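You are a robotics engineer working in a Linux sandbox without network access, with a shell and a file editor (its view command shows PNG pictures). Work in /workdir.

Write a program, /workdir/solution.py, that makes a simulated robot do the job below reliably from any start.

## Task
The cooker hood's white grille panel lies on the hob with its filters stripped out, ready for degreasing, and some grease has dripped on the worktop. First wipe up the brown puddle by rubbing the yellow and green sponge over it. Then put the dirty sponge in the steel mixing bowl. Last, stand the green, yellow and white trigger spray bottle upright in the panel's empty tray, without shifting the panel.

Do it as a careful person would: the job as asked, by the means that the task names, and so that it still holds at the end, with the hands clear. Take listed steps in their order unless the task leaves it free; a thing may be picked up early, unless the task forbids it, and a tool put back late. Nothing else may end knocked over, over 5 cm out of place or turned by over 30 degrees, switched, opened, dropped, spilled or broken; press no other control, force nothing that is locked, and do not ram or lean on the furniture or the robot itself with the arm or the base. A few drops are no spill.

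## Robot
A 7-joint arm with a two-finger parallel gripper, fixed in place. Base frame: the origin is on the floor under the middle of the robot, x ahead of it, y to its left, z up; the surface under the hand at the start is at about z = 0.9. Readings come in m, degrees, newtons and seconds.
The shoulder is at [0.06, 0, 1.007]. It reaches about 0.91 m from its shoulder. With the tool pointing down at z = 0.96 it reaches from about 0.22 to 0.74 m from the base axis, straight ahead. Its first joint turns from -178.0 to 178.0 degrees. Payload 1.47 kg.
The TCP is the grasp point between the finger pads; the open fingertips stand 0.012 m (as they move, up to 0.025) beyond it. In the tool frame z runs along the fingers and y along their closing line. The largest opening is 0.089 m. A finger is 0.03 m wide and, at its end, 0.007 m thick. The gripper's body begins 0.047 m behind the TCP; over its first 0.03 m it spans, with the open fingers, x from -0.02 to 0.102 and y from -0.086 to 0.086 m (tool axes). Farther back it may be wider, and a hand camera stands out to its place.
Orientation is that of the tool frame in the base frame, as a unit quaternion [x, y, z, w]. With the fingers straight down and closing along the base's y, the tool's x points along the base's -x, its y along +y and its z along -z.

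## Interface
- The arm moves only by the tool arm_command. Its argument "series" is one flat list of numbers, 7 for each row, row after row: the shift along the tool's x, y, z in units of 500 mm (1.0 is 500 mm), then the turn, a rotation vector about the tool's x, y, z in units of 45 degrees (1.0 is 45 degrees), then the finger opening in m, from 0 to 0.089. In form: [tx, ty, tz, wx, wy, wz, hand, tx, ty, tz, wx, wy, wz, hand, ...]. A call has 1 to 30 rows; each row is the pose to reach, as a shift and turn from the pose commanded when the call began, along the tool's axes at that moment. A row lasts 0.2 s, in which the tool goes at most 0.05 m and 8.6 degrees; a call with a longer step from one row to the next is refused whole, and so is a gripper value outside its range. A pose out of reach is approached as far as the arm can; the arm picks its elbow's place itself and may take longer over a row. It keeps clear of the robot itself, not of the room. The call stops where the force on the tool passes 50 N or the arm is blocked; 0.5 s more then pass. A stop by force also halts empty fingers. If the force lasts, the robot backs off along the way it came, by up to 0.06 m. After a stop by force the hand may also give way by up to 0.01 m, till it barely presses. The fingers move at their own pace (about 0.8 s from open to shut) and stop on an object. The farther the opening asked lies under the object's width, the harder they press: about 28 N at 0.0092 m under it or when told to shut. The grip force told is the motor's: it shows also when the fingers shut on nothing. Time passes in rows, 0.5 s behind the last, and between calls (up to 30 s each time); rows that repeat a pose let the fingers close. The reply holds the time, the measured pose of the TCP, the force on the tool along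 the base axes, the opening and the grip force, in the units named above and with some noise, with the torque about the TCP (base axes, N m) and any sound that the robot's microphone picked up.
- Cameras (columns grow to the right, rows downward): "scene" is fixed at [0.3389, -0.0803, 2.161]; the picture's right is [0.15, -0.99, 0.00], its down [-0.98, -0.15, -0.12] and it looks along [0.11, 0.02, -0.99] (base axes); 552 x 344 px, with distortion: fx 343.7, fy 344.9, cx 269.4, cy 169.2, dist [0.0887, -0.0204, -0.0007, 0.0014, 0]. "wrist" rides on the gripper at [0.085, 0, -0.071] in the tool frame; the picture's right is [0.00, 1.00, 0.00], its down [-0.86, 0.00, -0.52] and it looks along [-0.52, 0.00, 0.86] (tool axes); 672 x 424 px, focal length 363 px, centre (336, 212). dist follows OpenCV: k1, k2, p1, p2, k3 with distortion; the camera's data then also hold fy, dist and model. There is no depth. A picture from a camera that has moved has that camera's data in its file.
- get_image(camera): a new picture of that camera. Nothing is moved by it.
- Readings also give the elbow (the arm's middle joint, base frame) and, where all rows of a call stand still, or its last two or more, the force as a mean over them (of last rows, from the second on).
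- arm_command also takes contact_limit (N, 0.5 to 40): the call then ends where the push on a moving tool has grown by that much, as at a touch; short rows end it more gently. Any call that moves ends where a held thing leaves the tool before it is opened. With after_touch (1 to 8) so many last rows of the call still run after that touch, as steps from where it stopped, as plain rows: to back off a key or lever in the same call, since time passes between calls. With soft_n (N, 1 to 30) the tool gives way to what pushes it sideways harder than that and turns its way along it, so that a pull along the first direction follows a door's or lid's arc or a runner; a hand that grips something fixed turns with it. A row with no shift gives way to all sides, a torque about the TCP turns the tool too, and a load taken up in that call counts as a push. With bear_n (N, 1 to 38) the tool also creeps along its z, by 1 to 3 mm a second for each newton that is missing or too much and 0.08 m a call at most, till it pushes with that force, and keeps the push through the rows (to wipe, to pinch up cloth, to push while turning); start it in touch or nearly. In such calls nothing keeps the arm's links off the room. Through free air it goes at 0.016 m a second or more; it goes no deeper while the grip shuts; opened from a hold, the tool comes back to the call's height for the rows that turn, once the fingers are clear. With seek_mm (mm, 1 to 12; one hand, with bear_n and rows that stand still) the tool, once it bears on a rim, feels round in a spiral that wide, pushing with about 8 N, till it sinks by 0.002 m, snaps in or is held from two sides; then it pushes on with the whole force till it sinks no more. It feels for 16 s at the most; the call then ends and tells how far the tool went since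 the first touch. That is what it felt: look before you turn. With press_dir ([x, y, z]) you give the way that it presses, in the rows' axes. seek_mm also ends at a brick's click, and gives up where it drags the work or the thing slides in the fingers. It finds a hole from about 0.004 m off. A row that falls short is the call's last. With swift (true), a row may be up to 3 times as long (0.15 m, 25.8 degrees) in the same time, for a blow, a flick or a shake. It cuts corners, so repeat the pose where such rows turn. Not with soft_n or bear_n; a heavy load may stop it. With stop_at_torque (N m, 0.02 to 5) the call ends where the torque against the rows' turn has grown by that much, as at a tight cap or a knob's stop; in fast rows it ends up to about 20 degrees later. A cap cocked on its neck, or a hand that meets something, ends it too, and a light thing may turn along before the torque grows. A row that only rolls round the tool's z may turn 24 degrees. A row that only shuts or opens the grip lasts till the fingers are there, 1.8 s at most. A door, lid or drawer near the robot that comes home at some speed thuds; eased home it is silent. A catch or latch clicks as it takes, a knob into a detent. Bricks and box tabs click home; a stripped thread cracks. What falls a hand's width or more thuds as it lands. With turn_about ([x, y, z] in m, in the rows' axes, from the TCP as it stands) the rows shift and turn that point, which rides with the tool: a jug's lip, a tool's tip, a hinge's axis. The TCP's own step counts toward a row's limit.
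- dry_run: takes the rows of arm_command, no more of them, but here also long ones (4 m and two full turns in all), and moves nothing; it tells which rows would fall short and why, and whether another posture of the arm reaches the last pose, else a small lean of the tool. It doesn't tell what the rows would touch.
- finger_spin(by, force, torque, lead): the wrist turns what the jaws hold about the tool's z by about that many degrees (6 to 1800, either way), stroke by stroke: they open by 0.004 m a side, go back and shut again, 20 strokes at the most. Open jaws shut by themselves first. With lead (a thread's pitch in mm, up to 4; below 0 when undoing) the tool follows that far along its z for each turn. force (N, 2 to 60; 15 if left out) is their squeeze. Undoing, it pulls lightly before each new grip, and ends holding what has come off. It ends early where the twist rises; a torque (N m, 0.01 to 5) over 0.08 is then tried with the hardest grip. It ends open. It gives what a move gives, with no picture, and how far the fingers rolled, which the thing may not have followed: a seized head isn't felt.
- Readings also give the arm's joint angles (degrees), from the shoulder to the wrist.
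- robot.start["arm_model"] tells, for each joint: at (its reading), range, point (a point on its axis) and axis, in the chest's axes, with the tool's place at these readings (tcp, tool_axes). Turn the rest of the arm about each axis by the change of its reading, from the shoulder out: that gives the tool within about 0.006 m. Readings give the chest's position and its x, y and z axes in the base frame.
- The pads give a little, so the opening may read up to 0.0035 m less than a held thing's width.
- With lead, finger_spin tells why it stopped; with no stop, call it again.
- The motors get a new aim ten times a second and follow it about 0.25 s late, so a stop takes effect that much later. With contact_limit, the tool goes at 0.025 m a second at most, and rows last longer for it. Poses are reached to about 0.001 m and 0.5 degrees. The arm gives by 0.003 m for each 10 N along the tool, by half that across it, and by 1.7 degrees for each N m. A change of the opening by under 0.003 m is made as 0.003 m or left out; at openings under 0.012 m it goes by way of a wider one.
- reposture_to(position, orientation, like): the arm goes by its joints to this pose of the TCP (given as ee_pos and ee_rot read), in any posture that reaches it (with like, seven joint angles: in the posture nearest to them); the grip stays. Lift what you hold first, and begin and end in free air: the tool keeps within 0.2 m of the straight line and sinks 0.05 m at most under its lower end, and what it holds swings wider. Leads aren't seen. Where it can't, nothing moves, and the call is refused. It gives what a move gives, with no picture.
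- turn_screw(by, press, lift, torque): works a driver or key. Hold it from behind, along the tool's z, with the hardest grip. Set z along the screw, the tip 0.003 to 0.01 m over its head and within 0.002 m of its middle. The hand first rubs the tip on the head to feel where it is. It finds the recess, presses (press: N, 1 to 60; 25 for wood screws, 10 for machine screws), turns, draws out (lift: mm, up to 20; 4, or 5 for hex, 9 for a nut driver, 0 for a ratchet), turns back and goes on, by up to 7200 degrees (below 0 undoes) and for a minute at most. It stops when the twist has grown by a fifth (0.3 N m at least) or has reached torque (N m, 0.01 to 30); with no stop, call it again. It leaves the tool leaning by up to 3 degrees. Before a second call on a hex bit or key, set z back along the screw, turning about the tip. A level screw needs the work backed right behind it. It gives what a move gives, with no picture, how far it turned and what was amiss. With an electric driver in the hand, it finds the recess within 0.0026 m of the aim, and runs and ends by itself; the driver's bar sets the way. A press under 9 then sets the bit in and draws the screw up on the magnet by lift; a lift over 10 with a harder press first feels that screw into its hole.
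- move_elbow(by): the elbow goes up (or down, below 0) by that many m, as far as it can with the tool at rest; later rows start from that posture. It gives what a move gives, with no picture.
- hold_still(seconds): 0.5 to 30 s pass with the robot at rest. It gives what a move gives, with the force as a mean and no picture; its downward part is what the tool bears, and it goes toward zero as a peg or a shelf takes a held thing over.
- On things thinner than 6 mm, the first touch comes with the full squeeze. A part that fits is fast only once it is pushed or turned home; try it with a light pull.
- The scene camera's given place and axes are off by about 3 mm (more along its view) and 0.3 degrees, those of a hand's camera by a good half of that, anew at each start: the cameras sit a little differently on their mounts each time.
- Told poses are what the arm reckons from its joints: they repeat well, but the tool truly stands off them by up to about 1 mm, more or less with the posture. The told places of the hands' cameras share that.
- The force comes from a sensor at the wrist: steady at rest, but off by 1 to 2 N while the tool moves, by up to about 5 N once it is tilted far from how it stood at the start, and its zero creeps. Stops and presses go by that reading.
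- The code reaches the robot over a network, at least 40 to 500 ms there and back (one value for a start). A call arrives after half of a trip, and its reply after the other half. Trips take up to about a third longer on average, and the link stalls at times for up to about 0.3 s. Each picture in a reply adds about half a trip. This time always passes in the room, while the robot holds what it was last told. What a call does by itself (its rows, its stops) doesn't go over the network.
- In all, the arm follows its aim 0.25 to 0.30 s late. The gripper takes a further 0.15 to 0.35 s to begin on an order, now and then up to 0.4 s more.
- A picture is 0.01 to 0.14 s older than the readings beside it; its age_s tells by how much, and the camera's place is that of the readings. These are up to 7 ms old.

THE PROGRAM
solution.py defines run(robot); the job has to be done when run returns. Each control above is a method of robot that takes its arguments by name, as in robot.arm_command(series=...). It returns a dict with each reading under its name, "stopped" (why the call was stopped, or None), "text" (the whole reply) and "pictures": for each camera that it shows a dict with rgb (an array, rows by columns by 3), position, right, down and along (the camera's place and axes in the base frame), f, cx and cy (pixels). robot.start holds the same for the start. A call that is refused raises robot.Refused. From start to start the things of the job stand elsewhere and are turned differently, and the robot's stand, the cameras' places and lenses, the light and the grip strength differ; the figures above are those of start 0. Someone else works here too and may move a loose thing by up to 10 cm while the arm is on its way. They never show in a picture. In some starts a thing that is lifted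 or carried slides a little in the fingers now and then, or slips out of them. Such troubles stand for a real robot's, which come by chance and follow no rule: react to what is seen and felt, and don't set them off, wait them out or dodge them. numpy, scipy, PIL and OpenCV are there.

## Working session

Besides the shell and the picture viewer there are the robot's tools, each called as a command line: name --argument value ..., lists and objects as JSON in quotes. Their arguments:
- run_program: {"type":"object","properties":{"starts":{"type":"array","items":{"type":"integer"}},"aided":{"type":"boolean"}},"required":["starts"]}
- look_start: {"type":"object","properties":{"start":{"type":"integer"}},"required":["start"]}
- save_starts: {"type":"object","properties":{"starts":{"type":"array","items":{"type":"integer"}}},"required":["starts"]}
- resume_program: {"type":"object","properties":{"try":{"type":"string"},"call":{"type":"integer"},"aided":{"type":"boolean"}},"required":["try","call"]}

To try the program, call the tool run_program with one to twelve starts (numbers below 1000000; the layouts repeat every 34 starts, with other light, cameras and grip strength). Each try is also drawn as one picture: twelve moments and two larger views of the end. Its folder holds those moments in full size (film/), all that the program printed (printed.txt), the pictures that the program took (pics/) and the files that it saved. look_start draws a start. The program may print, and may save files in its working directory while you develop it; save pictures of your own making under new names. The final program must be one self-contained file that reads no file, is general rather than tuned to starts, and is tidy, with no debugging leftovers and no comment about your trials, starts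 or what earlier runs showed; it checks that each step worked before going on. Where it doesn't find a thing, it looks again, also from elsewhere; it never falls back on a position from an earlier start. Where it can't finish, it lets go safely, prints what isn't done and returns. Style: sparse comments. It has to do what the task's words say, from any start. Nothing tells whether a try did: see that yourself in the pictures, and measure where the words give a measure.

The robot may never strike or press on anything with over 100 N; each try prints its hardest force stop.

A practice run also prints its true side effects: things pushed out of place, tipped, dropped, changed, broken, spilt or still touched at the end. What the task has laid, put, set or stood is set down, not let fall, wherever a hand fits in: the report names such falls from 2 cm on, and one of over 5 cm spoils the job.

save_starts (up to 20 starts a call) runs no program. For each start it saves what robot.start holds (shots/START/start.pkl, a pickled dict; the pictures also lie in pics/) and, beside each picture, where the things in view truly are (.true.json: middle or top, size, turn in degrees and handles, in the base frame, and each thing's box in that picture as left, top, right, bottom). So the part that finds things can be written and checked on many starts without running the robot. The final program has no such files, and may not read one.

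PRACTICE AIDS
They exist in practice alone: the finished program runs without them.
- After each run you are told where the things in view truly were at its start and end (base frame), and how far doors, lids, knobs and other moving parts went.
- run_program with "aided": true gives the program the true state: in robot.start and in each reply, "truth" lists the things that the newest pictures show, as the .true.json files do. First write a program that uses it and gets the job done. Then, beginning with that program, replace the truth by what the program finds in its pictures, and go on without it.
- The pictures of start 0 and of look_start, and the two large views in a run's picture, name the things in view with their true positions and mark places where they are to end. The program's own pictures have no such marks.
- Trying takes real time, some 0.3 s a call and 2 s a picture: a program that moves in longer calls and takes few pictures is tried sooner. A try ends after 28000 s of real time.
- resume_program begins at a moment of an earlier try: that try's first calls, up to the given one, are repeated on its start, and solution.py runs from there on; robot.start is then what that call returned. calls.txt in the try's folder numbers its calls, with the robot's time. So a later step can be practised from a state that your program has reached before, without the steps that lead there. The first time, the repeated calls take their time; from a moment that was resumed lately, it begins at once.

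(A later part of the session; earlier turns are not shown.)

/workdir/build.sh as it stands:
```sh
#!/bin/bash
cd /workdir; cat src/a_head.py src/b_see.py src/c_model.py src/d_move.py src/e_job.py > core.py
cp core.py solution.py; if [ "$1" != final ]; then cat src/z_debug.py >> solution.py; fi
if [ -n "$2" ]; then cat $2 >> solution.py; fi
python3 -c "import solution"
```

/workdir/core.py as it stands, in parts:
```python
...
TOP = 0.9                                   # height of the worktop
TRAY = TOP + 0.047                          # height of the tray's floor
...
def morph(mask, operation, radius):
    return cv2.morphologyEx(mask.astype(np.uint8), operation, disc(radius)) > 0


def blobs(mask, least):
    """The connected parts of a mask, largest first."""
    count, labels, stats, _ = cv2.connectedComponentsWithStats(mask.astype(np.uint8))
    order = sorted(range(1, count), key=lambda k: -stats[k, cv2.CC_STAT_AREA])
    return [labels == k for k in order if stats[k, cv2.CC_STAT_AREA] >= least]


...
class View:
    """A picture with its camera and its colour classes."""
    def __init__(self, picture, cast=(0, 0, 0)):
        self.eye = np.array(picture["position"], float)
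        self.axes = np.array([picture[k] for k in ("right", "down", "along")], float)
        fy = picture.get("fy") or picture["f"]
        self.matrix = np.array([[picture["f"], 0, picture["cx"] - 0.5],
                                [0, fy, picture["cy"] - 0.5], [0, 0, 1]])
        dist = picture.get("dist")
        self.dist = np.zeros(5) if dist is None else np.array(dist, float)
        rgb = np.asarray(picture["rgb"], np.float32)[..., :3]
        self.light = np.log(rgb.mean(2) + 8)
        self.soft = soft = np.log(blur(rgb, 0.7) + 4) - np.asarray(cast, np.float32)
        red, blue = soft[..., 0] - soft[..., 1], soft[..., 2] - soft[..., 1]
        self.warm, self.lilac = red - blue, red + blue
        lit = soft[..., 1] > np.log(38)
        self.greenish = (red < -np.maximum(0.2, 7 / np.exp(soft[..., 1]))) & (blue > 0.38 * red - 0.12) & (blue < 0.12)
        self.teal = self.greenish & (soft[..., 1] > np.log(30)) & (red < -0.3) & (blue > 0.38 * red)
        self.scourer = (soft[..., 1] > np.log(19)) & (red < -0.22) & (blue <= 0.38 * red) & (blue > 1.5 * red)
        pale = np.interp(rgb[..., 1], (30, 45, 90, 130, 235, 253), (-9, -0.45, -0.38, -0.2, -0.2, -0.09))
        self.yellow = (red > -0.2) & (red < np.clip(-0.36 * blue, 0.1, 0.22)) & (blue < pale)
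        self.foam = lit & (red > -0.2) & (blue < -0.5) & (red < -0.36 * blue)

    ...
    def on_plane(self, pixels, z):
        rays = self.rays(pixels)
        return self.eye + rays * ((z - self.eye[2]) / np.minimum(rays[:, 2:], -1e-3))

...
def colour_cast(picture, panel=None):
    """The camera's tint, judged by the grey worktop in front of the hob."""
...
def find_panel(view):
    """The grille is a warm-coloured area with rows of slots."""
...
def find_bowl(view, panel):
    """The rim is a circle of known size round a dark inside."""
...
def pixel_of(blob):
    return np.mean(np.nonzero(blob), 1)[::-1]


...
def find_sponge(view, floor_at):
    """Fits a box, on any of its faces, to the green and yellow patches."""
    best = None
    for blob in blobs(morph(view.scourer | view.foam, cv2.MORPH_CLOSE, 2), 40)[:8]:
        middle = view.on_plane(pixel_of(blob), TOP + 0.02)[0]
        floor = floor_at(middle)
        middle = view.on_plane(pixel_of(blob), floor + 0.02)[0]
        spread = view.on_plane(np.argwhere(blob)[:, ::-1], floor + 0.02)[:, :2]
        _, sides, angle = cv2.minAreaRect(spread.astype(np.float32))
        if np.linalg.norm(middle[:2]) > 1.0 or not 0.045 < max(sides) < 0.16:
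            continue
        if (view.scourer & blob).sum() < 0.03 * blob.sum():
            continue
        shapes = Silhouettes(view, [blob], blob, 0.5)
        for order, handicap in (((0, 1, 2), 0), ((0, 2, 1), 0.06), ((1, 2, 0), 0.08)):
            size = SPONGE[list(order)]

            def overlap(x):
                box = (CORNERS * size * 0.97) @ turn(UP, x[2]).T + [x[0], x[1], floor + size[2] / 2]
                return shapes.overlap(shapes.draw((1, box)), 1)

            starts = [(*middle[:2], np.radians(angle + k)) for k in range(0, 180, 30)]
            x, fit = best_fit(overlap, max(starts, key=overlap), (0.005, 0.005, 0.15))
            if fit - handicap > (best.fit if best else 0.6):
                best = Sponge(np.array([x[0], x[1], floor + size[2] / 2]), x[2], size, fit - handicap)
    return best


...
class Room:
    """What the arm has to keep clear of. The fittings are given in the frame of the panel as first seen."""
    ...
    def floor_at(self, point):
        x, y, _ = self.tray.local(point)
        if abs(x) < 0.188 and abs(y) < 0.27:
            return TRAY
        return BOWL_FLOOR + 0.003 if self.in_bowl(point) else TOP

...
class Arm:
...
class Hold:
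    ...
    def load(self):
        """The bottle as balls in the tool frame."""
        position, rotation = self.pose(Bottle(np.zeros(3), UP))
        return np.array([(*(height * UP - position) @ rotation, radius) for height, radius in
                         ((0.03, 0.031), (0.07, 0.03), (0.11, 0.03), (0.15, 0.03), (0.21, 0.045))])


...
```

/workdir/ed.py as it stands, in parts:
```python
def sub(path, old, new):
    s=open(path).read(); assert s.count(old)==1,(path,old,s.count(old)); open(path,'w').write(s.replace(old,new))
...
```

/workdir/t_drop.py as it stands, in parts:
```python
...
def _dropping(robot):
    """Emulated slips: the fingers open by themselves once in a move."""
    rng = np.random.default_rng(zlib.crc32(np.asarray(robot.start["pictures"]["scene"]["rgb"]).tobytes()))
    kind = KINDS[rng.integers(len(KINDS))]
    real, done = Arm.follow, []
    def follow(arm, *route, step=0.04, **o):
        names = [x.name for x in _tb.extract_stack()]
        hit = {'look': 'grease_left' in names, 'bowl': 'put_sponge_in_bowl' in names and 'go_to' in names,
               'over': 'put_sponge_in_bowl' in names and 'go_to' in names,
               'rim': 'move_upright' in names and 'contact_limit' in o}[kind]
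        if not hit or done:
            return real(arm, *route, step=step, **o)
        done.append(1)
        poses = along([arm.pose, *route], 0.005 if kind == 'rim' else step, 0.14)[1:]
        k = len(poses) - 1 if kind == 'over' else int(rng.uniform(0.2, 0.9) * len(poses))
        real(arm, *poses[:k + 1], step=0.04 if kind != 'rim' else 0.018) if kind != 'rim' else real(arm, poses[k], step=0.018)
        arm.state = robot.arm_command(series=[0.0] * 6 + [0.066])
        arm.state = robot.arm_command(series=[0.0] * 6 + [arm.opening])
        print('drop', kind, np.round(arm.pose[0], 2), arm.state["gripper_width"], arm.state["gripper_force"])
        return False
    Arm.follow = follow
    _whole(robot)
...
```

View /tmp/m.png

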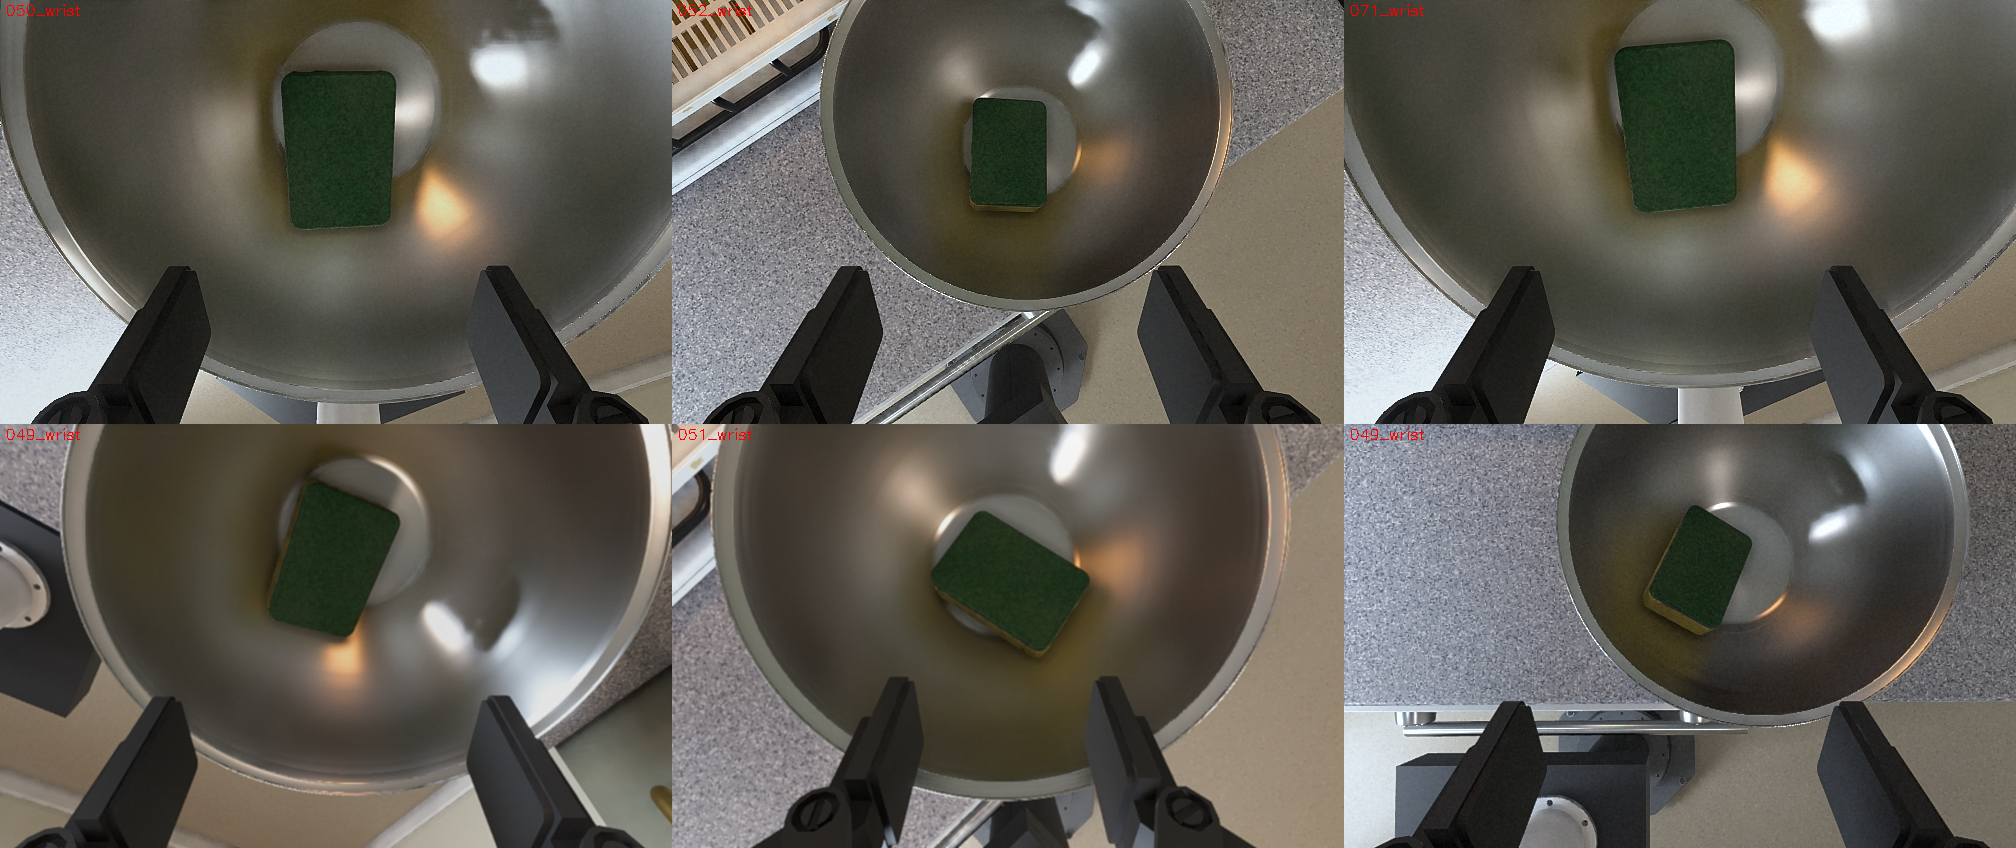

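```bash
cd /workdir; cat vis.py | head -40; cat > /tmp/t1.py <<'E'
from vis import *
import core, cv2, numpy as np
from core import *
ims=[]
for d,n in (('025_start5','050'),('025_start5','052'),('025_start5','071'),('025_start0','049'),('025_start0','051'),('025_start6','049')):
    p=load(f'runs/{d}/pics/{n}_wrist.png'); p0=load(f'runs/{d}/pics/000_wrist.png'); s0=load(f'runs/{d}/pics/000_scene.png')
    panel=find_panel(View(s0,colour_cast(s0)))
    v=View(p,colour_cast(p0,panel))
    im=p['rgb'][...,::-1].copy(); im[v.foam]=(0,255,255); im[v.scourer]=(0,255,0); ims.append(im)
cv2.imwrite('/tmp/m.png',cv2.resize(np.vstack([np.hstack(ims[:3]),np.hstack(ims[3:])]),None,fx=.6,fy=.6))
E
python3 - < /tmp/t1.py
```

```text
import numpy as np, cv2, json, pickle
def load(png):
    c=json.load(open(png[:-4]+'.json'));c['rgb']=cv2.imread(png)[:,:,::-1].copy()
    for k in('position','right','down','along'):c[k]=np.array(c[k])
    return c
def project(c,P):
    d=np.asarray(P,float)-c['position']
    z=d@c['along'];z=np.where(z>1e-3,z,np.nan)
    x=d@c['right']/z;y=d@c['down']/z
    if 'dist' in c:
        k1,k2,p1,p2,k3=c['dist'];r=x*x+y*y;g=1+r*(k1+r*(k2+r*k3))
        x,y=x*g+2*p1*x*y+p2*(r+2*x*x),y*g+p1*(r+2*y*y)+2*p2*x*y
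    return np.stack([c['cx']+c['f']*x,c['cy']+c.get('fy',c['f'])*y],-1)
def warp(c,o,ex,ey,nx,ny):
    P=np.array(o)+np.arange(nx)[None,:,None]*np.array(ex)+np.arange(ny)[:,None,None]*np.array(ey)
    uv=np.nan_to_num(project(c,P),nan=-99).astype(np.float32)
    return cv2.remap(c['rgb'],uv[...,0]-.5,uv[...,1]-.5,cv2.INTER_LINEAR)
def truth(s):
    t={}
    for c in('scene','wrist'):
        for x in json.load(open(f'/workdir/shots/{s}/pics/000_{c}.true.json'))['things']:t[x['name']]=x
    return t
def start(s):return pickle.load(open(f'/workdir/shots/{s}/start.pkl','rb'))
```

View /tmp/m.png

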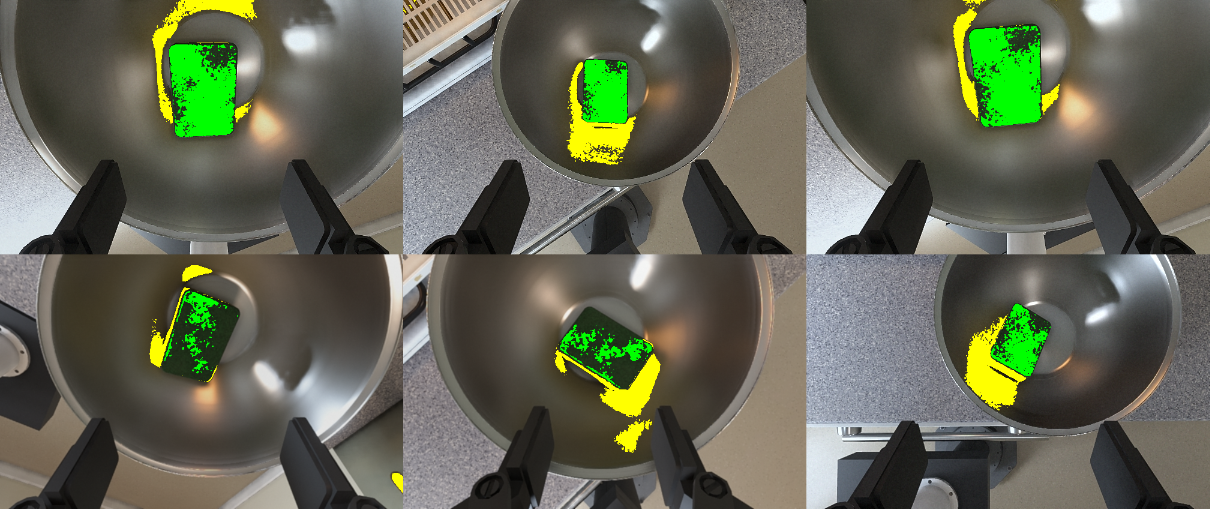

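```bash
cd /workdir; cat > /tmp/t2.py <<'E'
from vis import *
import core, cv2, numpy as np
from core import *
for d,n,(x,y) in (('025_start5','050',(338,150)),('025_start5','052',(338,150)),('025_start0','049',(335,135)),('025_start0','051',(340,160)),('025_start6','049',(352,145)),('025_start0','004',None),('025_start5','005',None)):
  pass
E
cat > /tmp/t2.py <<'E'
from vis import *
import core, cv2, numpy as np
from core import *
for d,n,xy in (('025_start5','050',(338,150)),('025_start5','052',(338,150)),('025_start0','049',(335,135)),('025_start0','051',(340,160)),('025_start6','049',(352,145)),('025_start0','004',None),('025_start5','005',None),('025_start6','005',None)):
    p=load(f'runs/{d}/pics/{n}_wrist.png'); p0=load(f'runs/{d}/pics/000_wrist.png'); s0=load(f'runs/{d}/pics/000_scene.png')
    panel=find_panel(View(s0,colour_cast(s0)))
    c=colour_cast(p0,panel); v=View(p,c)
    if xy is None: xy=pixel_of(blobs(v.scourer,40)[0]).astype(int)
    x,y=xy; s=v.soft[y-25:y+25,x-25:x+25].reshape(-1,3)
    r,b=s[:,0]-s[:,1],s[:,2]-s[:,1]
    print(d,n,c.round(2),'G',np.exp(np.percentile(s[:,1],[5,50,95])).round(),'r',np.percentile(r,[5,50,95]).round(2),'b',np.percentile(b,[5,50,95]).round(2),'b/r',np.percentile(b/r,[5,50,95]).round(2))
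E
python3 - < /tmp/t2.py; cat tmask.py | head -50
```

```text
025_start5 050 [-0.03  0.    0.04] G [47. 52. 57.] r [-0.49 -0.43 -0.35] b [-0.62 -0.57 -0.52] b/r [1.19 1.31 1.54]
025_start5 052 [-0.03  0.    0.04] G [45. 49. 54.] r [-0.51 -0.43 -0.37] b [-0.62 -0.56 -0.52] b/r [1.15 1.29 1.47]
025_start0 049 [-0.01  0.    0.03] G [44. 47. 51.] r [-0.45 -0.4  -0.36] b [-0.66 -0.62 -0.59] b/r [1.44 1.54 1.66]
025_start0 051 [-0.01  0.    0.03] G [48. 51. 55.] r [-0.44 -0.39 -0.34] b [-0.63 -0.6  -0.56] b/r [1.42 1.53 1.69]
025_start6 049 [-0.04  0.    0.06] G [41. 45. 49.] r [-0.46 -0.39 -0.29] b [-0.6  -0.53 -0.47] b/r [1.2  1.4  1.68]
025_start0 004 [-0.01  0.    0.03] G [74. 80. 85.] r [-0.59 -0.53 -0.5 ] b [-0.44 -0.41 -0.38] b/r [0.74 0.76 0.79]
025_start5 005 [-0.03  0.    0.04] G [73. 81. 89.] r [-0.58 -0.53 -0.47] b [-0.46 -0.43 -0.39] b/r [0.76 0.8  0.85]
025_start6 005 [-0.04  0.    0.06] G [76. 83. 91.] r [-0.58 -0.53 -0.47] b [-0.46 -0.42 -0.38] b/r [0.75 0.8  0.85]
import sys,json,cv2,numpy as np
from PIL import Image
from core import *
def pic(f):
    j=json.load(open(f[:-4]+'.json'));j['rgb']=np.array(Image.open(f).convert('RGB'));return j
def show(files,cast=None):
    rows=[]
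    for f in files:
        p=pic(f);v=View(p,colour_cast(pic(f.rsplit('/',1)[0]+'/000_wrist.png')))
        a=p['rgb'].copy();b=(a*0.4).astype(np.uint8);b[v.teal]=(0,255,255);b[v.yellow]=(255,255,0)
        rows.append(np.vstack([a,b]))
    Image.fromarray(np.hstack(rows)).save('/tmp/m.png')
if __name__=='__main__':show(sys.argv[1:])
```

```bash
cd /workdir; cat ed.py; cat tsee.py; ls shots | wc -l
```

```text
def sub(path, old, new):
    s=open(path).read(); assert s.count(old)==1,(path,old,s.count(old)); open(path,'w').write(s.replace(old,new))
def cut(path, a, b, new):
    s=open(path).read(); i=s.index(a); j=s.index(b,i) if b else len(s); open(path,'w').write(s[:i]+new+s[j:])
J='src/e_job.py';M='src/d_move.py';C='src/c_model.py';S='src/b_see.py';H='src/a_head.py'
import sys,time
exec(open('src/a_head.py').read()+open('src/b_see.py').read())
from vis import truth,start
cam=sys.argv[1];what=sys.argv[2].split(',')
rng=range(100) if len(sys.argv)<4 else [int(x) for x in sys.argv[3:]]
DBG=[]
E={k:[] for k in what};tm={k:0 for k in what}
for s in rng:
    T=truth(s);pic=start(s)['pictures'][cam];t=T['grille panel tray']
    P=Panel(np.array(t['top']),np.radians(t['yaw']+90))
    v=View(pic,colour_cast(pic,P));v0=View(pic,colour_cast(pic))
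    bowl=np.array(T['steel mixing bowl']['centre'])
    for k in what:
        t0=time.time();e=None
        if k=='panel':
            p=find_panel(v0)
            if p:e=list(P.local(p.centre)[:2]*1000)+[np.degrees(p.yaw-P.yaw)*10]
        if k=='wall':
            w=find_wall(v,P)
            if w:e=[(w+.627)*1000]
        if k=='bowl':
            b=find_bowl(v,P)
            if b is not None:e=list((b-bowl)[:2]*1000)
        if k=='puddle':
            p=find_puddle(v,P,bowl)
            if p is not None:e=list((P.local(p.mean(0))[:2]-[-.335,.1])*1000)+[len(p)*.09-50]
        if k=='sponge':
            p=find_sponge(v,lambda p:TOP);c=np.array(T['sponge']['corners'])
            d=max([c[1]-c[0],c[2]-c[1]],key=np.linalg.norm)
            if p:e=list((p.centre-T['sponge']['centre'])[:2]*1000)+[(np.degrees(p.yaw-np.arctan2(d[1],d[0]))+90)%180-90,(p.size[2]-.031)*1000,p.fit*100-85]
        if k=='bottle':
            p=find_bottle(v,lambda p:TOP);B=T['degreaser spray bottle'];b=np.array(B['centre'])+.0095*heading(np.radians(B['yaw']))
            if p:e=list((p.foot-b)[:2]*1000)+[100*(1-p.axis[2]),p.fit*100-75]
        tm[k]+=time.time()-t0
        E[k].append((s,e))
np.set_printoptions(precision=1,suppress=True,linewidth=200)
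for k,v in E.items():
    a=np.array([e for s,e in v if e is not None])
    print(k,'t %.2f'%(tm[k]/len(v)),'missing',[s for s,e in v if e is None])
    if len(a):
        print('  med',np.median(a,0),'sd',a.std(0))
        print('  bad',[(s,np.round(e).astype(int).tolist()) for s,e in v if e is not None and (np.abs(e-np.median(a,0)).max()>18 or len(rng)<20)][:25])

if DBG:print(np.sort(np.round(np.array(DBG)*100)).astype(int))
101
```

```bash
cd /workdir; (python3 - scene sponge < tsee.py; python3 - wrist sponge < tsee.py) > /tmp/before.txt 2>&1; cat > /tmp/e.py <<'E'
from ed import *
sub(S,"(blue > 1.5 * red)","(blue > 2.1 * red)")
sub(S,'''    """Fits a box, on any of its faces, to the green and yellow patches."""
    best = None
    for blob in blobs(morph(view.scourer | view.foam, cv2.MORPH_CLOSE, 2), 40)[:8]:
        middle = view.on_plane(pixel_of(blob), TOP + 0.02)[0]
        floor = floor_at(middle)
''','''    """Fits a box, on any of its faces, to the green and yellow patches."""
    def floor_under(blob):
        return floor_at(view.on_plane(pixel_of(blob), TOP + 0.02)[0])

    whole, green = (blobs(morph(mask, cv2.MORPH_CLOSE, 2), 40) for mask in (view.scourer | view.foam, view.scourer))
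    # In the bowl the steel mirrors the yellow, so the green is also tried alone.
    best = None
    for blob in whole[:8] + [blob for blob in green[:2] if TOP < floor_under(blob) < TRAY]:
        floor = floor_under(blob)
''')
E
python3 - < /tmp/e.py; ./build.sh; (python3 - scene sponge < tsee.py; python3 - wrist sponge < tsee.py) > /tmp/after.txt 2>&1; cat /tmp/before.txt /tmp/after.txt
cat > /tmp/t3.py <<'E'
from vis import *
import glob
from core import *
for d in ('025_start5','025_start0','025_start6'):
    p0=load(f'runs/{d}/pics/000_wrist.png'); s0=load(f'runs/{d}/pics/000_scene.png')
    panel=find_panel(View(s0,colour_cast(s0))); room=Room(panel,panel); room.bowl=find_bowl(View(s0),panel)
    out=[]
    for f in sorted(glob.glob(f'runs/{d}/pics/*png')):
        n=int(f.split('/')[-1][:3])
        if not 37<n<75: continue
        p=load(f); s=find_sponge(View(p,colour_cast(p0 if 'wrist' in f else s0,panel)),room.floor_at)
        out.append(f.split('/')[-1][:5]+(' -' if not s else f' {np.round(s.centre*1000).astype(int)} {np.degrees(s.yaw)%180:.0f} {s.fit:.2f}'))
    print(d,'; '.join(out))
E
python3 - < /tmp/t3.py
```

```text
sponge t 0.03 missing []
  med [1.  2.8 0.1 0.  5.6] sd [5.1 4.8 1.4 0.  3.3]
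  bad []
sponge t 0.03 missing [2, 5, 8, 10, 12, 19, 27, 33, 36, 37, 38, 43, 46, 50, 57, 62, 63, 79, 80, 83, 87, 92, 95, 97, 98, 99]
  med [ 1.5 -0.   0.   0.   9.7] sd [ 5.2  6.6 28.4 11.6  6. ]
  bad [(18, [-14, -10, 86, 0, 5]), (24, [14, -23, -88, 59, -2]), (29, [5, -12, -81, 0, -12]), (41, [0, 3, 2, 0, -11]), (42, [-8, -22, 90, 0, 11]), (48, [17, -29, -89, 59, 3]), (52, [-10, -10, 82, 0, 3]), (65, [28, -15, -87, 0, -21]), (75, [5, 8, 2, 0, -10]), (91, [14, -25, 90, 59, -1])]
sponge t 0.03 missing []
  med [1.  2.6 0.1 0.  6.2] sd [5.1 4.8 1.4 0.  3. ]
  bad []
sponge t 0.03 missing [2, 5, 8, 10, 12, 19, 27, 33, 36, 37, 38, 43, 46, 50, 57, 62, 63, 79, 80, 83, 87, 92, 95, 97, 98, 99]
  med [1.4 0.  0.  0.  9.8] sd [ 5.2  6.6 28.4 11.6  6. ]
  bad [(18, [-14, -10, 86, 0, 5]), (24, [14, -23, -88, 59, -2]), (29, [5, -12, -81, 0, -12]), (41, [0, 3, 2, 0, -11]), (42, [-8, -22, 90, 0, 11]), (48, [17, -29, -89, 59, 3]), (52, [-10, -10, 82, 0, 3]), (65, [28, -15, -87, 0, -21]), (75, [5, 8, 2, 0, -10]), (91, [14, -25, 90, 59, -1])]
025_start5 038_s -; 039_s -; 041_w -; 042_s [ 454 -256  926] 145 0.84; 044_w [ 448 -259  926] 148 0.87; 045_s [ 455 -256  926] 143 0.84; 047_w [ 446 -262  926] 145 0.93; 050_w [ 445 -261  926] 144 0.91; 052_w [ 447 -262  926] 144 0.94; 054_w [ 448 -261  926] 142 0.93; 056_s -; 057_s -; 059_w [ 454 -267  926] 147 0.82; 062_w [ 448 -263  926] 145 0.92; 064_w [ 449 -261  926] 143 0.93; 065_s [ 456 -257  926] 147 0.69; 066_s [ 455 -256  926] 145 0.69; 068_w [ 446 -260  926] 144 0.90; 071_w [ 446 -263  926] 144 0.90
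025_start0 038_s -; 040_w -; 041_s [ 372 -290  926] 12 0.78; 043_w -; 044_s [ 372 -289  926] 13 0.78; 046_w [ 375 -299  926] 12 0.99; 049_w [ 371 -297  926] 15 0.96; 051_w [ 375 -298  926] 14 0.96; 054_w [ 374 -297  926] 14 0.95; 055_s [ 372 -289  926] 13 0.77; 056_s [ 372 -289  926] 14 0.76; 058_w [ 374 -294  940] 21 0.73; 059_s [ 373 -292  926] 10 0.77; 061_w [ 378 -298  926] 15 0.91; 062_s [ 371 -290  926] 9 0.78; 064_w -; 065_s [ 373 -289  926] 11 0.78; 067_w [ 372 -298  926] 14 0.96; 070_w [ 376 -299  926] 13 0.92; 072_w [ 375 -298  926] 15 0.96; 073_s [ 373 -288  926] 19 0.71; 074_s [ 375 -288  926] 15 0.70
025_start6 038_s -; 039_s -; 041_w -; 042_s [ 392 -202  926] 160 0.72; 044_w -; 045_s [ 390 -204  926] 162 0.72; 047_w [ 392 -199  926] 159 0.89; 049_w [ 393 -200  926] 158 0.88; 050_s [ 392 -200  926] 159 0.72; 051_s [ 392 -204  926] 162 0.72; 053_w [ 385 -190  926] 37 0.72; 054_s [ 389 -204  926] 162 0.72; 057_w -; 058_s [ 392 -200  926] 159 0.72; 060_w [ 394 -197  926] 157 0.84; 061_s [ 390 -202  926] 160 0.71; 063_w -; 064_s [ 391 -202  926] 160 0.72; 066_w -; 067_s [ 392 -201  926] 156 0.73; 069_w -; 070_s [ 392 -201  926] 159 0.71; 072_w -; 073_s [ 392 -200  926] 161 0.70
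```

```bash
cd /workdir; cat > /tmp/e.py <<'E'
from ed import *
sub('t_drop.py',"hit = {'look': 'grease_left' in names,","hit = {'late': 'grease_left' in names and 'rub' in seen, 'look': 'grease_left' in names,")
sub('t_drop.py',"        hit = {","        seen.update(names)\n        hit = {")
sub('t_drop.py',"real, done = Arm.follow, []","real, done, seen = Arm.follow, [], set()")
E
python3 - < /tmp/e.py; (echo; echo "KINDS=('bowl','late','over','late')"; cat t_drop.py) > /tmp/td.py; ./build.sh dbg /tmp/td.py
```

```text
(no output)
```

run_program --starts '[0,6,9,13,16]'

```text
start 0: the program ran to its end; ended at 119 s after 68 calls; force stops 0; side effects: none; picture: runs/026_start0/film.png
truly, at the start (base frame, m): sponge middle [0.338, 0.284, 0.916]; steel mixing bowl middle [0.391, -0.308, 0.962], turned -108.0 degrees; degreaser spray bottle middle [0.786, -0.45, 1.019], turned 101.0 degrees; grille panel tray top [0.76, 0.0, 0.947], turned -90.0 degrees
truly, at the end (base frame, m): sponge middle [0.371, -0.305, 0.927]; steel mixing bowl middle [0.391, -0.308, 0.962], turned -108.0 degrees; degreaser spray bottle middle [0.762, 0.002, 1.067], turned 142.0 degrees; grille panel tray top [0.76, 0.0, 0.947], turned -90.0 degrees; spray trigger middle [0.781, -0.013, 1.153], turned to -0.0 degrees (shut 0.0, open 20.0); small burner cap middle [0.685, -0.078, 0.924], turned -90.0 degrees; large burner cap middle [0.685, 0.135, 0.924], turned -90.0 degrees; hood grille panel middle [0.782, 0.0, 0.998], turned -90.0 degrees; right pan support middle [0.798, -0.083, 0.925], turned -90.0 degrees; left pan support middle [0.8, 0.134, 0.925], turned -90.0 degrees; medium burner cap middle [0.91, -0.078, 0.924], turned -90.0 degrees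; medium burner cap middle [0.91, 0.135, 0.924], turned -90.0 degrees; back left knob middle [0.771, -0.262, 0.92], turned to 0.0 degrees (shut 0.0, open 170.0); back right knob middle [0.849, -0.262, 0.92], turned to 0.0 degrees (shut 0.0, open 170.0); right slide bolt middle [0.989, 0.244, 1.038], slid to 0.0 (shut 0.0, open 0.012)
truly, parts that move: oven mode dial turns from 0 (shut) to 270 (open) degrees: 0 at the start, 0 to 0 on the way, 0 at the end; top drawer unit drawer slides from 0 (shut) to 475 (open) mm: 0 at the start, 0 to 0 on the way, 0 at the end; oven temperature dial turns from 0 (shut) to 260 (open) degrees: 0 at the start, 0 to 0 on the way, 0 at the end; kitchen door turns from 0 (shut) to 90 (open) degrees: 90 at the start, 90 to 90 on the way, 90 at the end; spray trigger turns from 0 (shut) to 20 (open) degrees: -0 at the start, -0 to -0 on the way, -0 at the end; back left knob turns from 0 (shut) to 170 (open) degrees: 0 at the start, 0 to 0 on the way, 0 at the end; back right knob turns from 0 (shut) to 170 (open) degrees: 0 at the start, 0 to 0 on the way, 0 at the end; right slide bolt slides from 0 (shut) to 12 (open) mm: 0 at the start, 0 to 0 on the way, 0 at the end
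drop late [0.36 0.24 1.07] 0.0391 0.0

start 6: the program ran to its end; ended at 125 s after 71 calls; force stops 0; side effects: sponge was dropped, not set down; sponge was let fall 13 cm into its place; picture: runs/026_start6/film.png
truly, at the start (base frame, m): sponge middle [0.455, 0.23, 0.916]; steel mixing bowl middle [0.405, -0.231, 0.962], turned -92.0 degrees; degreaser spray bottle middle [0.821, -0.392, 1.019], turned -144.0 degrees; grille panel tray top [0.76, 0.0, 0.947], turned -90.0 degrees
truly, at the end (base frame, m): sponge middle [0.39, -0.22, 0.926]; steel mixing bowl middle [0.404, -0.23, 0.962], turned -91.0 degrees; degreaser spray bottle middle [0.762, 0.009, 1.067], turned -130.0 degrees; grille panel tray top [0.76, 0.0, 0.947], turned -90.0 degrees; spray trigger middle [0.778, 0.027, 1.153], turned to -0.0 degrees (shut 0.0, open 20.0); large burner cap middle [0.685, 0.135, 0.924], turned -90.0 degrees; small burner cap middle [0.685, -0.078, 0.924], turned -90.0 degrees; hood grille panel middle [0.782, 0.0, 0.998], turned -90.0 degrees; left pan support middle [0.8, 0.135, 0.925], turned -90.0 degrees; right pan support middle [0.799, -0.083, 0.925], turned -90.0 degrees; medium burner cap middle [0.91, 0.135, 0.924], turned -90.0 degrees; medium burner cap middle [0.91, -0.078, 0.924], turned -90.0 degrees; front right knob middle [0.693, -0.262, 0.92], turned to 0.0 degrees (shut 0.0, open 170.0); back left knob middle [0.771, -0.262, 0.92], turned to 0.0 degrees (shut 0.0, open 170.0); right slide bolt middle [0.989, 0.244, 1.038], slid to 0.0 (shut 0.0, open 0.012); back right knob middle [0.849, -0.262, 0.92], turned to 0.0 degrees (shut 0.0, open 170.0)
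truly, parts that move: oven mode dial turns from 0 (shut) to 270 (open) degrees: 0 at the start, 0 to 0 on the way, 0 at the end; top drawer unit drawer slides from 0 (shut) to 475 (open) mm: 0 at the start, 0 to 0 on the way, 0 at the end; oven temperature dial turns from 0 (shut) to 260 (open) degrees: 0 at the start, 0 to 0 on the way, 0 at the end; oven door turns from 0 (shut) to 88 (open) degrees: -0 at the start, -0 to -0 on the way, -0 at the end; kitchen door turns from 0 (shut) to 90 (open) degrees: 90 at the start, 90 to 90 on the way, 90 at the end; spray trigger turns from 0 (shut) to 20 (open) degrees: -0 at the start, -0 to -0 on the way, -0 at the end; back right knob turns from 0 (shut) to 170 (open) degrees: 0 at the start, 0 to 0 on the way, 0 at the end; left slide bolt slides from 0 (shut) to 12 (open) mm: 0 at the start, 0 to 0 on the way, 0 at the end
drop over [ 0.39 -0.22  1.09] 0.0397 0.0

start 9: the program ran to its end; ended at 167 s after 101 calls; force stops 0; side effects: spray tipped; sponge was dropped, not set down; sponge was let fall 15 cm into its place; picture: runs/026_start9/film.png
truly, at the start (base frame, m): sponge middle [0.39, 0.278, 0.916]; steel mixing bowl middle [0.432, -0.27, 0.962], turned -172.0 degrees; degreaser spray bottle middle [0.804, -0.407, 1.019], turned 99.0 degrees; grille panel tray top [0.81, 0.0, 0.947], turned -90.0 degrees
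truly, at the end (base frame, m): sponge middle [0.345, -0.005, 0.916]; steel mixing bowl middle [0.432, -0.27, 0.962], turned -172.0 degrees; degreaser spray bottle middle [0.936, -0.465, 0.933], turned 52.0 degrees; grille panel tray top [0.81, 0.0, 0.947], turned -90.0 degrees; large burner cap middle [0.735, 0.135, 0.924], turned -90.0 degrees; oven mode dial middle [0.297, 0.142, 0.806], turned to 0.0 degrees (shut 0.0, open 270.0); small burner cap middle [0.735, -0.078, 0.924], turned -90.0 degrees; left pan support middle [0.85, 0.134, 0.925], turned -90.0 degrees
truly, parts that move: oven mode dial turns from 0 (shut) to 270 (open) degrees: 0 at the start, 0 to 0 on the way, 0 at the end; top drawer unit drawer slides from 0 (shut) to 475 (open) mm: 0 at the start, 0 to 0 on the way, 0 at the end; front left knob turns from 0 (shut) to 170 (open) degrees: 0 at the start, 0 to 0 on the way, 0 at the end; front right knob turns from 0 (shut) to 170 (open) degrees: 0 at the start, 0 to 0 on the way, 0 at the end; oven door turns from 0 (shut) to 88 (open) degrees: -0 at the start, -0 to -0 on the way, -0 at the end; back left knob turns from 0 (shut) to 170 (open) degrees: 0 at the start, 0 to 0 on the way, 0 at the end; oven temperature dial turns from 0 (shut) to 260 (open) degrees: 0 at the start, 0 to 0 on the way, 0 at the end; kitchen door turns from 0 (shut) to 90 (open) degrees: 90 at the start, 90 to 90 on the way, 90 at the end
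drop bowl [ 0.41 -0.11  1.09] 0.0399 0.1
Not done: putting the sponge in the bowl; the sponge was not found.
Not done: standing the bottle in the tray; the bottle is where the hand cannot take it.

start 13: the program ran to its end; ended at 146 s after 68 calls; force stops 0; side effects: none; picture: runs/026_start13/film.png
truly, at the start (base frame, m): sponge middle [0.47, 0.304, 0.916]; steel mixing bowl middle [0.41, -0.18, 0.962], turned -90.0 degrees; degreaser spray bottle middle [0.713, -0.527, 1.019], turned 45.0 degrees; grille panel tray top [0.76, 0.0, 0.947], turned -90.0 degrees; oven mode dial middle [0.247, 0.142, 0.806], turned to 0.0 degrees (shut 0.0, open 270.0)
truly, at the end (base frame, m): sponge middle [0.395, -0.186, 0.925]; steel mixing bowl middle [0.41, -0.18, 0.962], turned -90.0 degrees; degreaser spray bottle middle [0.753, -0.01, 1.067], turned 63.0 degrees; grille panel tray top [0.76, 0.0, 0.947], turned -90.0 degrees; spray trigger middle [0.742, -0.032, 1.153], turned to -0.0 degrees (shut 0.0, open 20.0); large burner cap middle [0.685, 0.135, 0.924], turned -90.0 degrees; small burner cap middle [0.685, -0.078, 0.924], turned -90.0 degrees; hood grille panel middle [0.782, 0.0, 0.998], turned -90.0 degrees; left pan support middle [0.8, 0.134, 0.925], turned -90.0 degrees; right pan support middle [0.798, -0.083, 0.925], turned -90.0 degrees; medium burner cap middle [0.91, 0.135, 0.924], turned -90.0 degrees; medium burner cap middle [0.91, -0.078, 0.924], turned -90.0 degrees; back left knob middle [0.771, -0.262, 0.92], turned to 0.0 degrees (shut 0.0, open 170.0); back right knob middle [0.849, -0.262, 0.92], turned to 0.0 degrees (shut 0.0, open 170.0); right slide bolt middle [0.989, 0.244, 1.038], slid to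 0.0 (shut 0.0, open 0.012)
truly, parts that move: oven mode dial turns from 0 (shut) to 270 (open) degrees: 0 at the start, 0 to 0 on the way, 0 at the end; second drawer unit drawer slides from 0 (shut) to 475 (open) mm: 0 at the start, 0 to 0 on the way, 0 at the end; top drawer unit drawer slides from 0 (shut) to 475 (open) mm: 0 at the start, 0 to 0 on the way, 0 at the end; oven temperature dial turns from 0 (shut) to 260 (open) degrees: 0 at the start, 0 to 0 on the way, 0 at the end; kitchen door turns from 0 (shut) to 90 (open) degrees: 90 at the start, 90 to 90 on the way, 90 at the end; spray trigger turns from 0 (shut) to 20 (open) degrees: -0 at the start, -0 to -0 on the way, -0 at the end; left slide bolt slides from 0 (shut) to 12 (open) mm: 0 at the start, 0 to 0 on the way, 0 at the end; back left knob turns from 0 (shut) to 170 (open) degrees: 0 at the start, 0 to 0 on the way, 0 at the end
drop late [0.35 0.25 1.09] 0.0393 0.0

start 16: the program ran to its end; ended at 118 s after 71 calls; force stops 0; side effects: sponge was dropped, not set down; sponge was let fall 13 cm into its place; picture: runs/026_start16/film.png
truly, at the start (base frame, m): sponge middle [0.47, 0.455, 0.916]; steel mixing bowl middle [0.449, -0.053, 0.962], turned -180.0 degrees; degreaser spray bottle middle [0.652, -0.356, 1.019], turned 133.0 degrees; grille panel tray top [0.81, 0.05, 0.947], turned -90.0 degrees; oven mode dial middle [0.297, 0.192, 0.806], turned to 0.0 degrees (shut 0.0, open 270.0)
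truly, at the end (base frame, m): sponge middle [0.425, -0.052, 0.929]; steel mixing bowl middle [0.449, -0.054, 0.962], turned -180.0 degrees; degreaser spray bottle middle [0.81, 0.048, 1.067], turned 168.0 degrees; grille panel tray top [0.81, 0.05, 0.947], turned -90.0 degrees; small burner cap middle [0.735, -0.028, 0.924], turned -90.0 degrees; spray trigger middle [0.834, 0.043, 1.153], turned to -0.0 degrees (shut 0.0, open 20.0); right pan support middle [0.848, -0.033, 0.925], turned -90.0 degrees; hood grille panel middle [0.832, 0.05, 0.998], turned -90.0 degrees; large burner cap middle [0.735, 0.185, 0.924], turned -90.0 degrees; left pan support middle [0.85, 0.184, 0.925], turned -90.0 degrees; medium burner cap middle [0.96, -0.028, 0.924], turned -90.0 degrees; medium burner cap middle [0.96, 0.185, 0.924], turned -90.0 degrees
truly, parts that move: oven mode dial turns from 0 (shut) to 270 (open) degrees: 0 at the start, 0 to 0 on the way, 0 at the end; top drawer unit drawer slides from 0 (shut) to 475 (open) mm: 0 at the start, 0 to 0 on the way, 0 at the end; second drawer unit drawer slides from 0 (shut) to 475 (open) mm: 0 at the start, 0 to 0 on the way, 0 at the end; oven temperature dial turns from 0 (shut) to 260 (open) degrees: 0 at the start, 0 to 0 on the way, 0 at the end; oven door turns from 0 (shut) to 88 (open) degrees: -0 at the start, -0 to -0 on the way, -0 at the end; kitchen door turns from 0 (shut) to 90 (open) degrees: 90 at the start, 90 to 90 on the way, 90 at the end; spray trigger turns from 0 (shut) to 20 (open) degrees: -0 at the start, -0 to -0 on the way, -0 at the end; front left knob turns from 0 (shut) to 170 (open) degrees: 0 at the start, 0 to 0 on the way, 0 at the end
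drop over [ 0.42 -0.06  1.08] 0.04 0.1
```

```bash
cd /workdir; sed -n '/thud/,$p' runs/026_start9/log.txt | grep -v "img \|find_bowl" | cut -c1-200 | head -120
```

```text
26 t56.8 c0.0 arm_c go_to n1  p[0.406,-0.115,1.089] F[0.1,-0.3,-0.1] M[0.05,0.02,0.0] w0.0659 g0.0 q[-3,-22,-12,118,-5,84,19]  {'heard': 'thud'}
27 t58.2 c0.0 arm_c go_to n1  p[0.406,-0.115,1.089] F[0.2,-0.2,0.0] M[0.03,0.03,0.0] w0.0399 g0.1 q[-3,-22,-12,118,-5,84,19]  
28 t59.8 c0.0 arm_c grip n1  p[0.406,-0.115,1.089] F[0.1,-0.3,0.2] M[0.04,0.02,0.0] w0.0884 g0.0 q[-3,-22,-12,118,-5,84,19]  
      find_sponge -> None
31 t63.2 c0.1 arm_c go_to n12  p[0.294,0.167,1.215] F[0.1,-0.4,0.1] M[0.02,0.02,0.04] w0.0884 g0.1 q[27,-72,3,146,9,56,-7]  
      find_sponge -> None
      find_sponge -> None
34 t65.6 c0.1 arm_c go_to n7  p[0.218,-0.022,1.286] F[0.1,-0.2,0.2] M[0.02,0.04,0.02] w0.0884 g0.1 q[2,-82,0,130,-7,82,8]  
      find_sponge -> None
      find_sponge -> None
37 t69.2 c0.1 arm_c go_to n13  p[0.525,-0.335,1.217] F[0.7,0.0,-0.1] M[-0.01,0.05,-0.04] w0.0884 g0.0 q[-1,-16,-31,113,-17,30,12]  
      find_sponge -> None
      find_sponge -> None
40 t71.6 c0.1 arm_c go_to n7  p[0.318,-0.266,1.215] F[-0.1,-0.1,0.2] M[0.03,0.01,0.02] w0.0884 g0.1 q[-18,-57,-16,140,-32,49,24]  
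      find_sponge -> None
      find_sponge -> None
43 t74.5 c0.1 arm_c go_to n10  p[0.534,-0.004,1.216] F[0.3,-0.4,0.0] M[0.04,0.03,0.04] w0.0884 g0.1 q[16,-33,-13,129,-15,34,11]  
      find_sponge -> None
      find_sponge -> None
46 t77.9 c0.1 arm_c go_to n12  p[0.365,0.373,1.214] F[0.0,-0.6,0.0] M[0.05,0.0,0.04] w0.0884 g0.1 q[50,-31,1,128,0,33,0]  
      find_sponge -> None
      find_sponge -> None
49 t80.5 c0.1 arm_c go_to n8  p[0.607,0.273,1.214] F[-0.1,-0.8,0.1] M[0.07,0.0,0.07] w0.0884 g0.0 q[36,-6,-9,106,-2,29,1]  
      find_sponge -> None
TROUBLE the sponge was not found _dropping>run>put_sponge_in_bowl>pick_sponge
51 t82.9 c0.1 arm_c go_to n8  p[0.475,0.146,1.18] F[0.0,-0.4,0.3] M[0.06,0.01,0.0] w0.0884 g0.0 q[32,-4,-12,86,-1,98,1]  
      find_sponge -> None
54 t85.5 c0.1 arm_c go_to n8  p[0.294,0.167,1.215] F[0.1,-0.4,0.3] M[0.03,0.03,0.06] w0.0884 g0.1 q[39,-71,-1,146,-4,56,3]  
      find_sponge -> None
      find_sponge -> None
57 t87.9 c0.1 arm_c go_to n7  p[0.218,-0.021,1.286] F[0.0,-0.6,0.0] M[0.05,0.01,0.07] w0.0884 g0.1 q[14,-81,1,129,-16,85,17]  
      find_sponge -> None
      find_sponge -> None
60 t91.5 c0.1 arm_c go_to n13  p[0.523,-0.337,1.216] F[0.7,0.0,-0.1] M[-0.01,0.06,-0.03] w0.0884 g0.0 q[21,-21,-49,112,-33,34,22]  
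      find_sponge -> None
      find_sponge -> None
63 t93.9 c0.1 arm_c go_to n7  p[0.319,-0.266,1.214] F[0.3,-0.5,-0.3] M[0.03,0.01,0.02] w0.0884 g0.0 q[-4,-61,-22,139,-45,56,34]  
      find_sponge -> None
      find_sponge -> None
66 t97.0 c0.1 arm_c go_to n10  p[0.532,-0.003,1.218] F[0.1,-0.4,0.3] M[0.03,0.04,0.04] w0.0884 g0.0 q[30,-36,-23,128,-28,38,20]  
      find_sponge -> None
      find_sponge -> None
69 t100.7 c0.1 arm_c go_to n12  p[0.366,0.374,1.214] F[0.3,-0.8,0.4] M[0.04,0.06,0.07] w0.0884 g0.0 q[63,-31,-10,128,-12,33,9]  
      find_sponge -> None
      find_sponge -> None
72 t103.3 c0.1 arm_c go_to n8  p[0.608,0.274,1.215] F[0.3,-0.6,-0.3] M[0.07,-0.01,0.08] w0.0884 g0.2 q[55,-6,-27,107,-6,29,4]  
      find_sponge -> None
TROUBLE the sponge was not found _dropping>run>put_sponge_in_bowl>pick_sponge
74 t105.8 c0.1 arm_c go_to n8  p[0.474,0.146,1.181] F[0.0,-0.3,0.3] M[0.04,0.01,-0.01] w0.0884 g0.0 q[50,-4,-29,85,-2,98,2]  
      find_panel -> Panel(centre=([ 0.804, -0.006,  0.947]), yaw=(-0.006025822660066189))
      find_bottle -> Bottle(foot=([ 0.799, -0.399,  0.9  ]), axis=([0., 0., 1.]), fit=(0.7440863524421706))
78 t114.7 c4.7 repos reposture n0  p[0.67,-0.297,1.114] F[-0.1,-0.6,0.2] M[0.05,0.0,0.07] w0.0884 g0.0 q[-8,10,-18,104,-23,19,-147]  
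      find_bottle -> Bottle(foot=([ 0.809, -0.404,  0.9  ]), axis=([0., 0., 1.]), fit=(0.9389276115856755))
80 t116.8 c0.1 arm_c close_in n6  p[0.759,-0.364,1.03] F[0.2,-0.3,0.2] M[0.02,0.04,0.01] w0.0884 g0.1 q[-18,36,-12,81,-13,15,-156]  
      find_bottle -> Bottle(foot=([ 0.802, -0.398,  0.9  ]), axis=([0., 0., 1.]), fit=(0.9001492406472067))
82 t120.8 c0.2 arm_c close_in n3 {'contact_limit': 3} p[0.793,-0.39,0.984] F[-0.1,-0.6,0.2] M[0.08,0.01,0.06] w0.0884 g0.1 q[-21,48,-10,67,-12,16,-156]  
83 t122.5 c0.0 arm_c grip n1  p[0.793,-0.391,0.985] F[-0.3,-0.8,0.6] M[0.02,0.01,0.0] w0.0575 g25.5 q[-21,48,-10,67,-12,16,-156]  
85 t123.8 c0.0 arm_c move_upright n3  p[0.793,-0.391,1.01] F[0.2,-0.4,-4.5] M[0.07,0.07,0.02] w0.0575 g24.9 q[-22,47,-9,65,-12,20,-157]  
86 t124.8 c0.0 arm_c move_upright n2  p[0.794,-0.391,1.009] F[0.2,-0.4,-4.7] M[0.05,0.04,0.03] w0.0575 g25.8 q[-22,47,-8,66,-12,19,-157]  
88 t127.1 c0.0 arm_c move_upright n5  p[0.794,-0.39,1.068] F[0.3,-0.7,0.3] M[0.08,0.05,0.05] w0.0483 g0.1 q[-24,45,-6,59,-12,27,-160] stopped in row 5: the held thing left the tool; the commanded pose
89 t128.5 c0.0 arm_c grip n1  p[0.794,-0.39,1.068] F[0.2,-0.6,0.1] M[0.06,0.03,0.04] w0.0884 g0.0 q[-24,45,-6,59,-12,27,-160]  
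90 t130.7 c0.0 arm_c release n8  p[0.728,-0.339,1.148] F[0.0,-0.3,0.0] M[0.02,0.01,0.02] w0.0884 g0.1 q[-20,23,-7,81,-15,28,-157]  
      find_bottle -> Bottle(foot=([ 0.85, -0.39,  0.93]), axis=([ 0.791, -0.612,  0.017]), fit=(0.7257035198383124))
93 t136.6 c0.3 arm_c go_to n23  p[0.806,-0.386,1.087] F[0.2,-0.5,-0.1] M[0.05,0.01,0.04] w0.0884 g0.0 q[-16,50,-24,50,27,34,-11]  
      find_bottle -> Bottle(foot=([ 0.844, -0.387,  0.929]), axis=([ 0.789, -0.615,  0.   ]), fit=(0.8943852165856281))
      find_wall -> -0.6140000000000002
TROUBLE the bottle is where the hand cannot take it _dropping>run>stand_bottle_in_tray>bottle_plan
95 t149.1 c8.2 arm_c go_to n17  p[0.472,0.144,1.179] F[0.4,-0.6,-0.1] M[0.1,0.06,0.0] w0.0884 g0.0 q[30,-4,-10,87,-1,98,1]  
      find_panel -> Panel(centre=([ 0.806, -0.006,  0.947]), yaw=(-0.0065822959335973645))
      find_bottle -> Bottle(foot=([ 0.841, -0.388,  0.929]), axis=([ 0.793, -0.609,  0.   ]), fit=(0.8129546554122092))
99 t154.1 c0.2 arm_c go_to n18  p[0.798,-0.385,1.083] F[0.3,-0.4,-0.1] M[0.03,0.02,0.02] w0.0884 g0.1 q[-14,47,-26,56,30,31,-14]  
      find_bottle -> Bottle(foot=([ 0.844, -0.387,  0.929]), axis=([ 0.789, -0.615,  0.   ]), fit=(0.8893245699240216))
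      find_wall -> -0.6140000000000002
TROUBLE the bottle is where the hand cannot take it _dropping>run>stand_bottle_in_tray>bottle_plan
101 t166.9 c8.4 arm_c go_to n18  p[0.475,0.145,1.178] F[0.4,0.0,0.1] M[0.01,0.05,0.01] w0.0884 g0.0 q[29,-3,-10,86,-1,98,1]  
```

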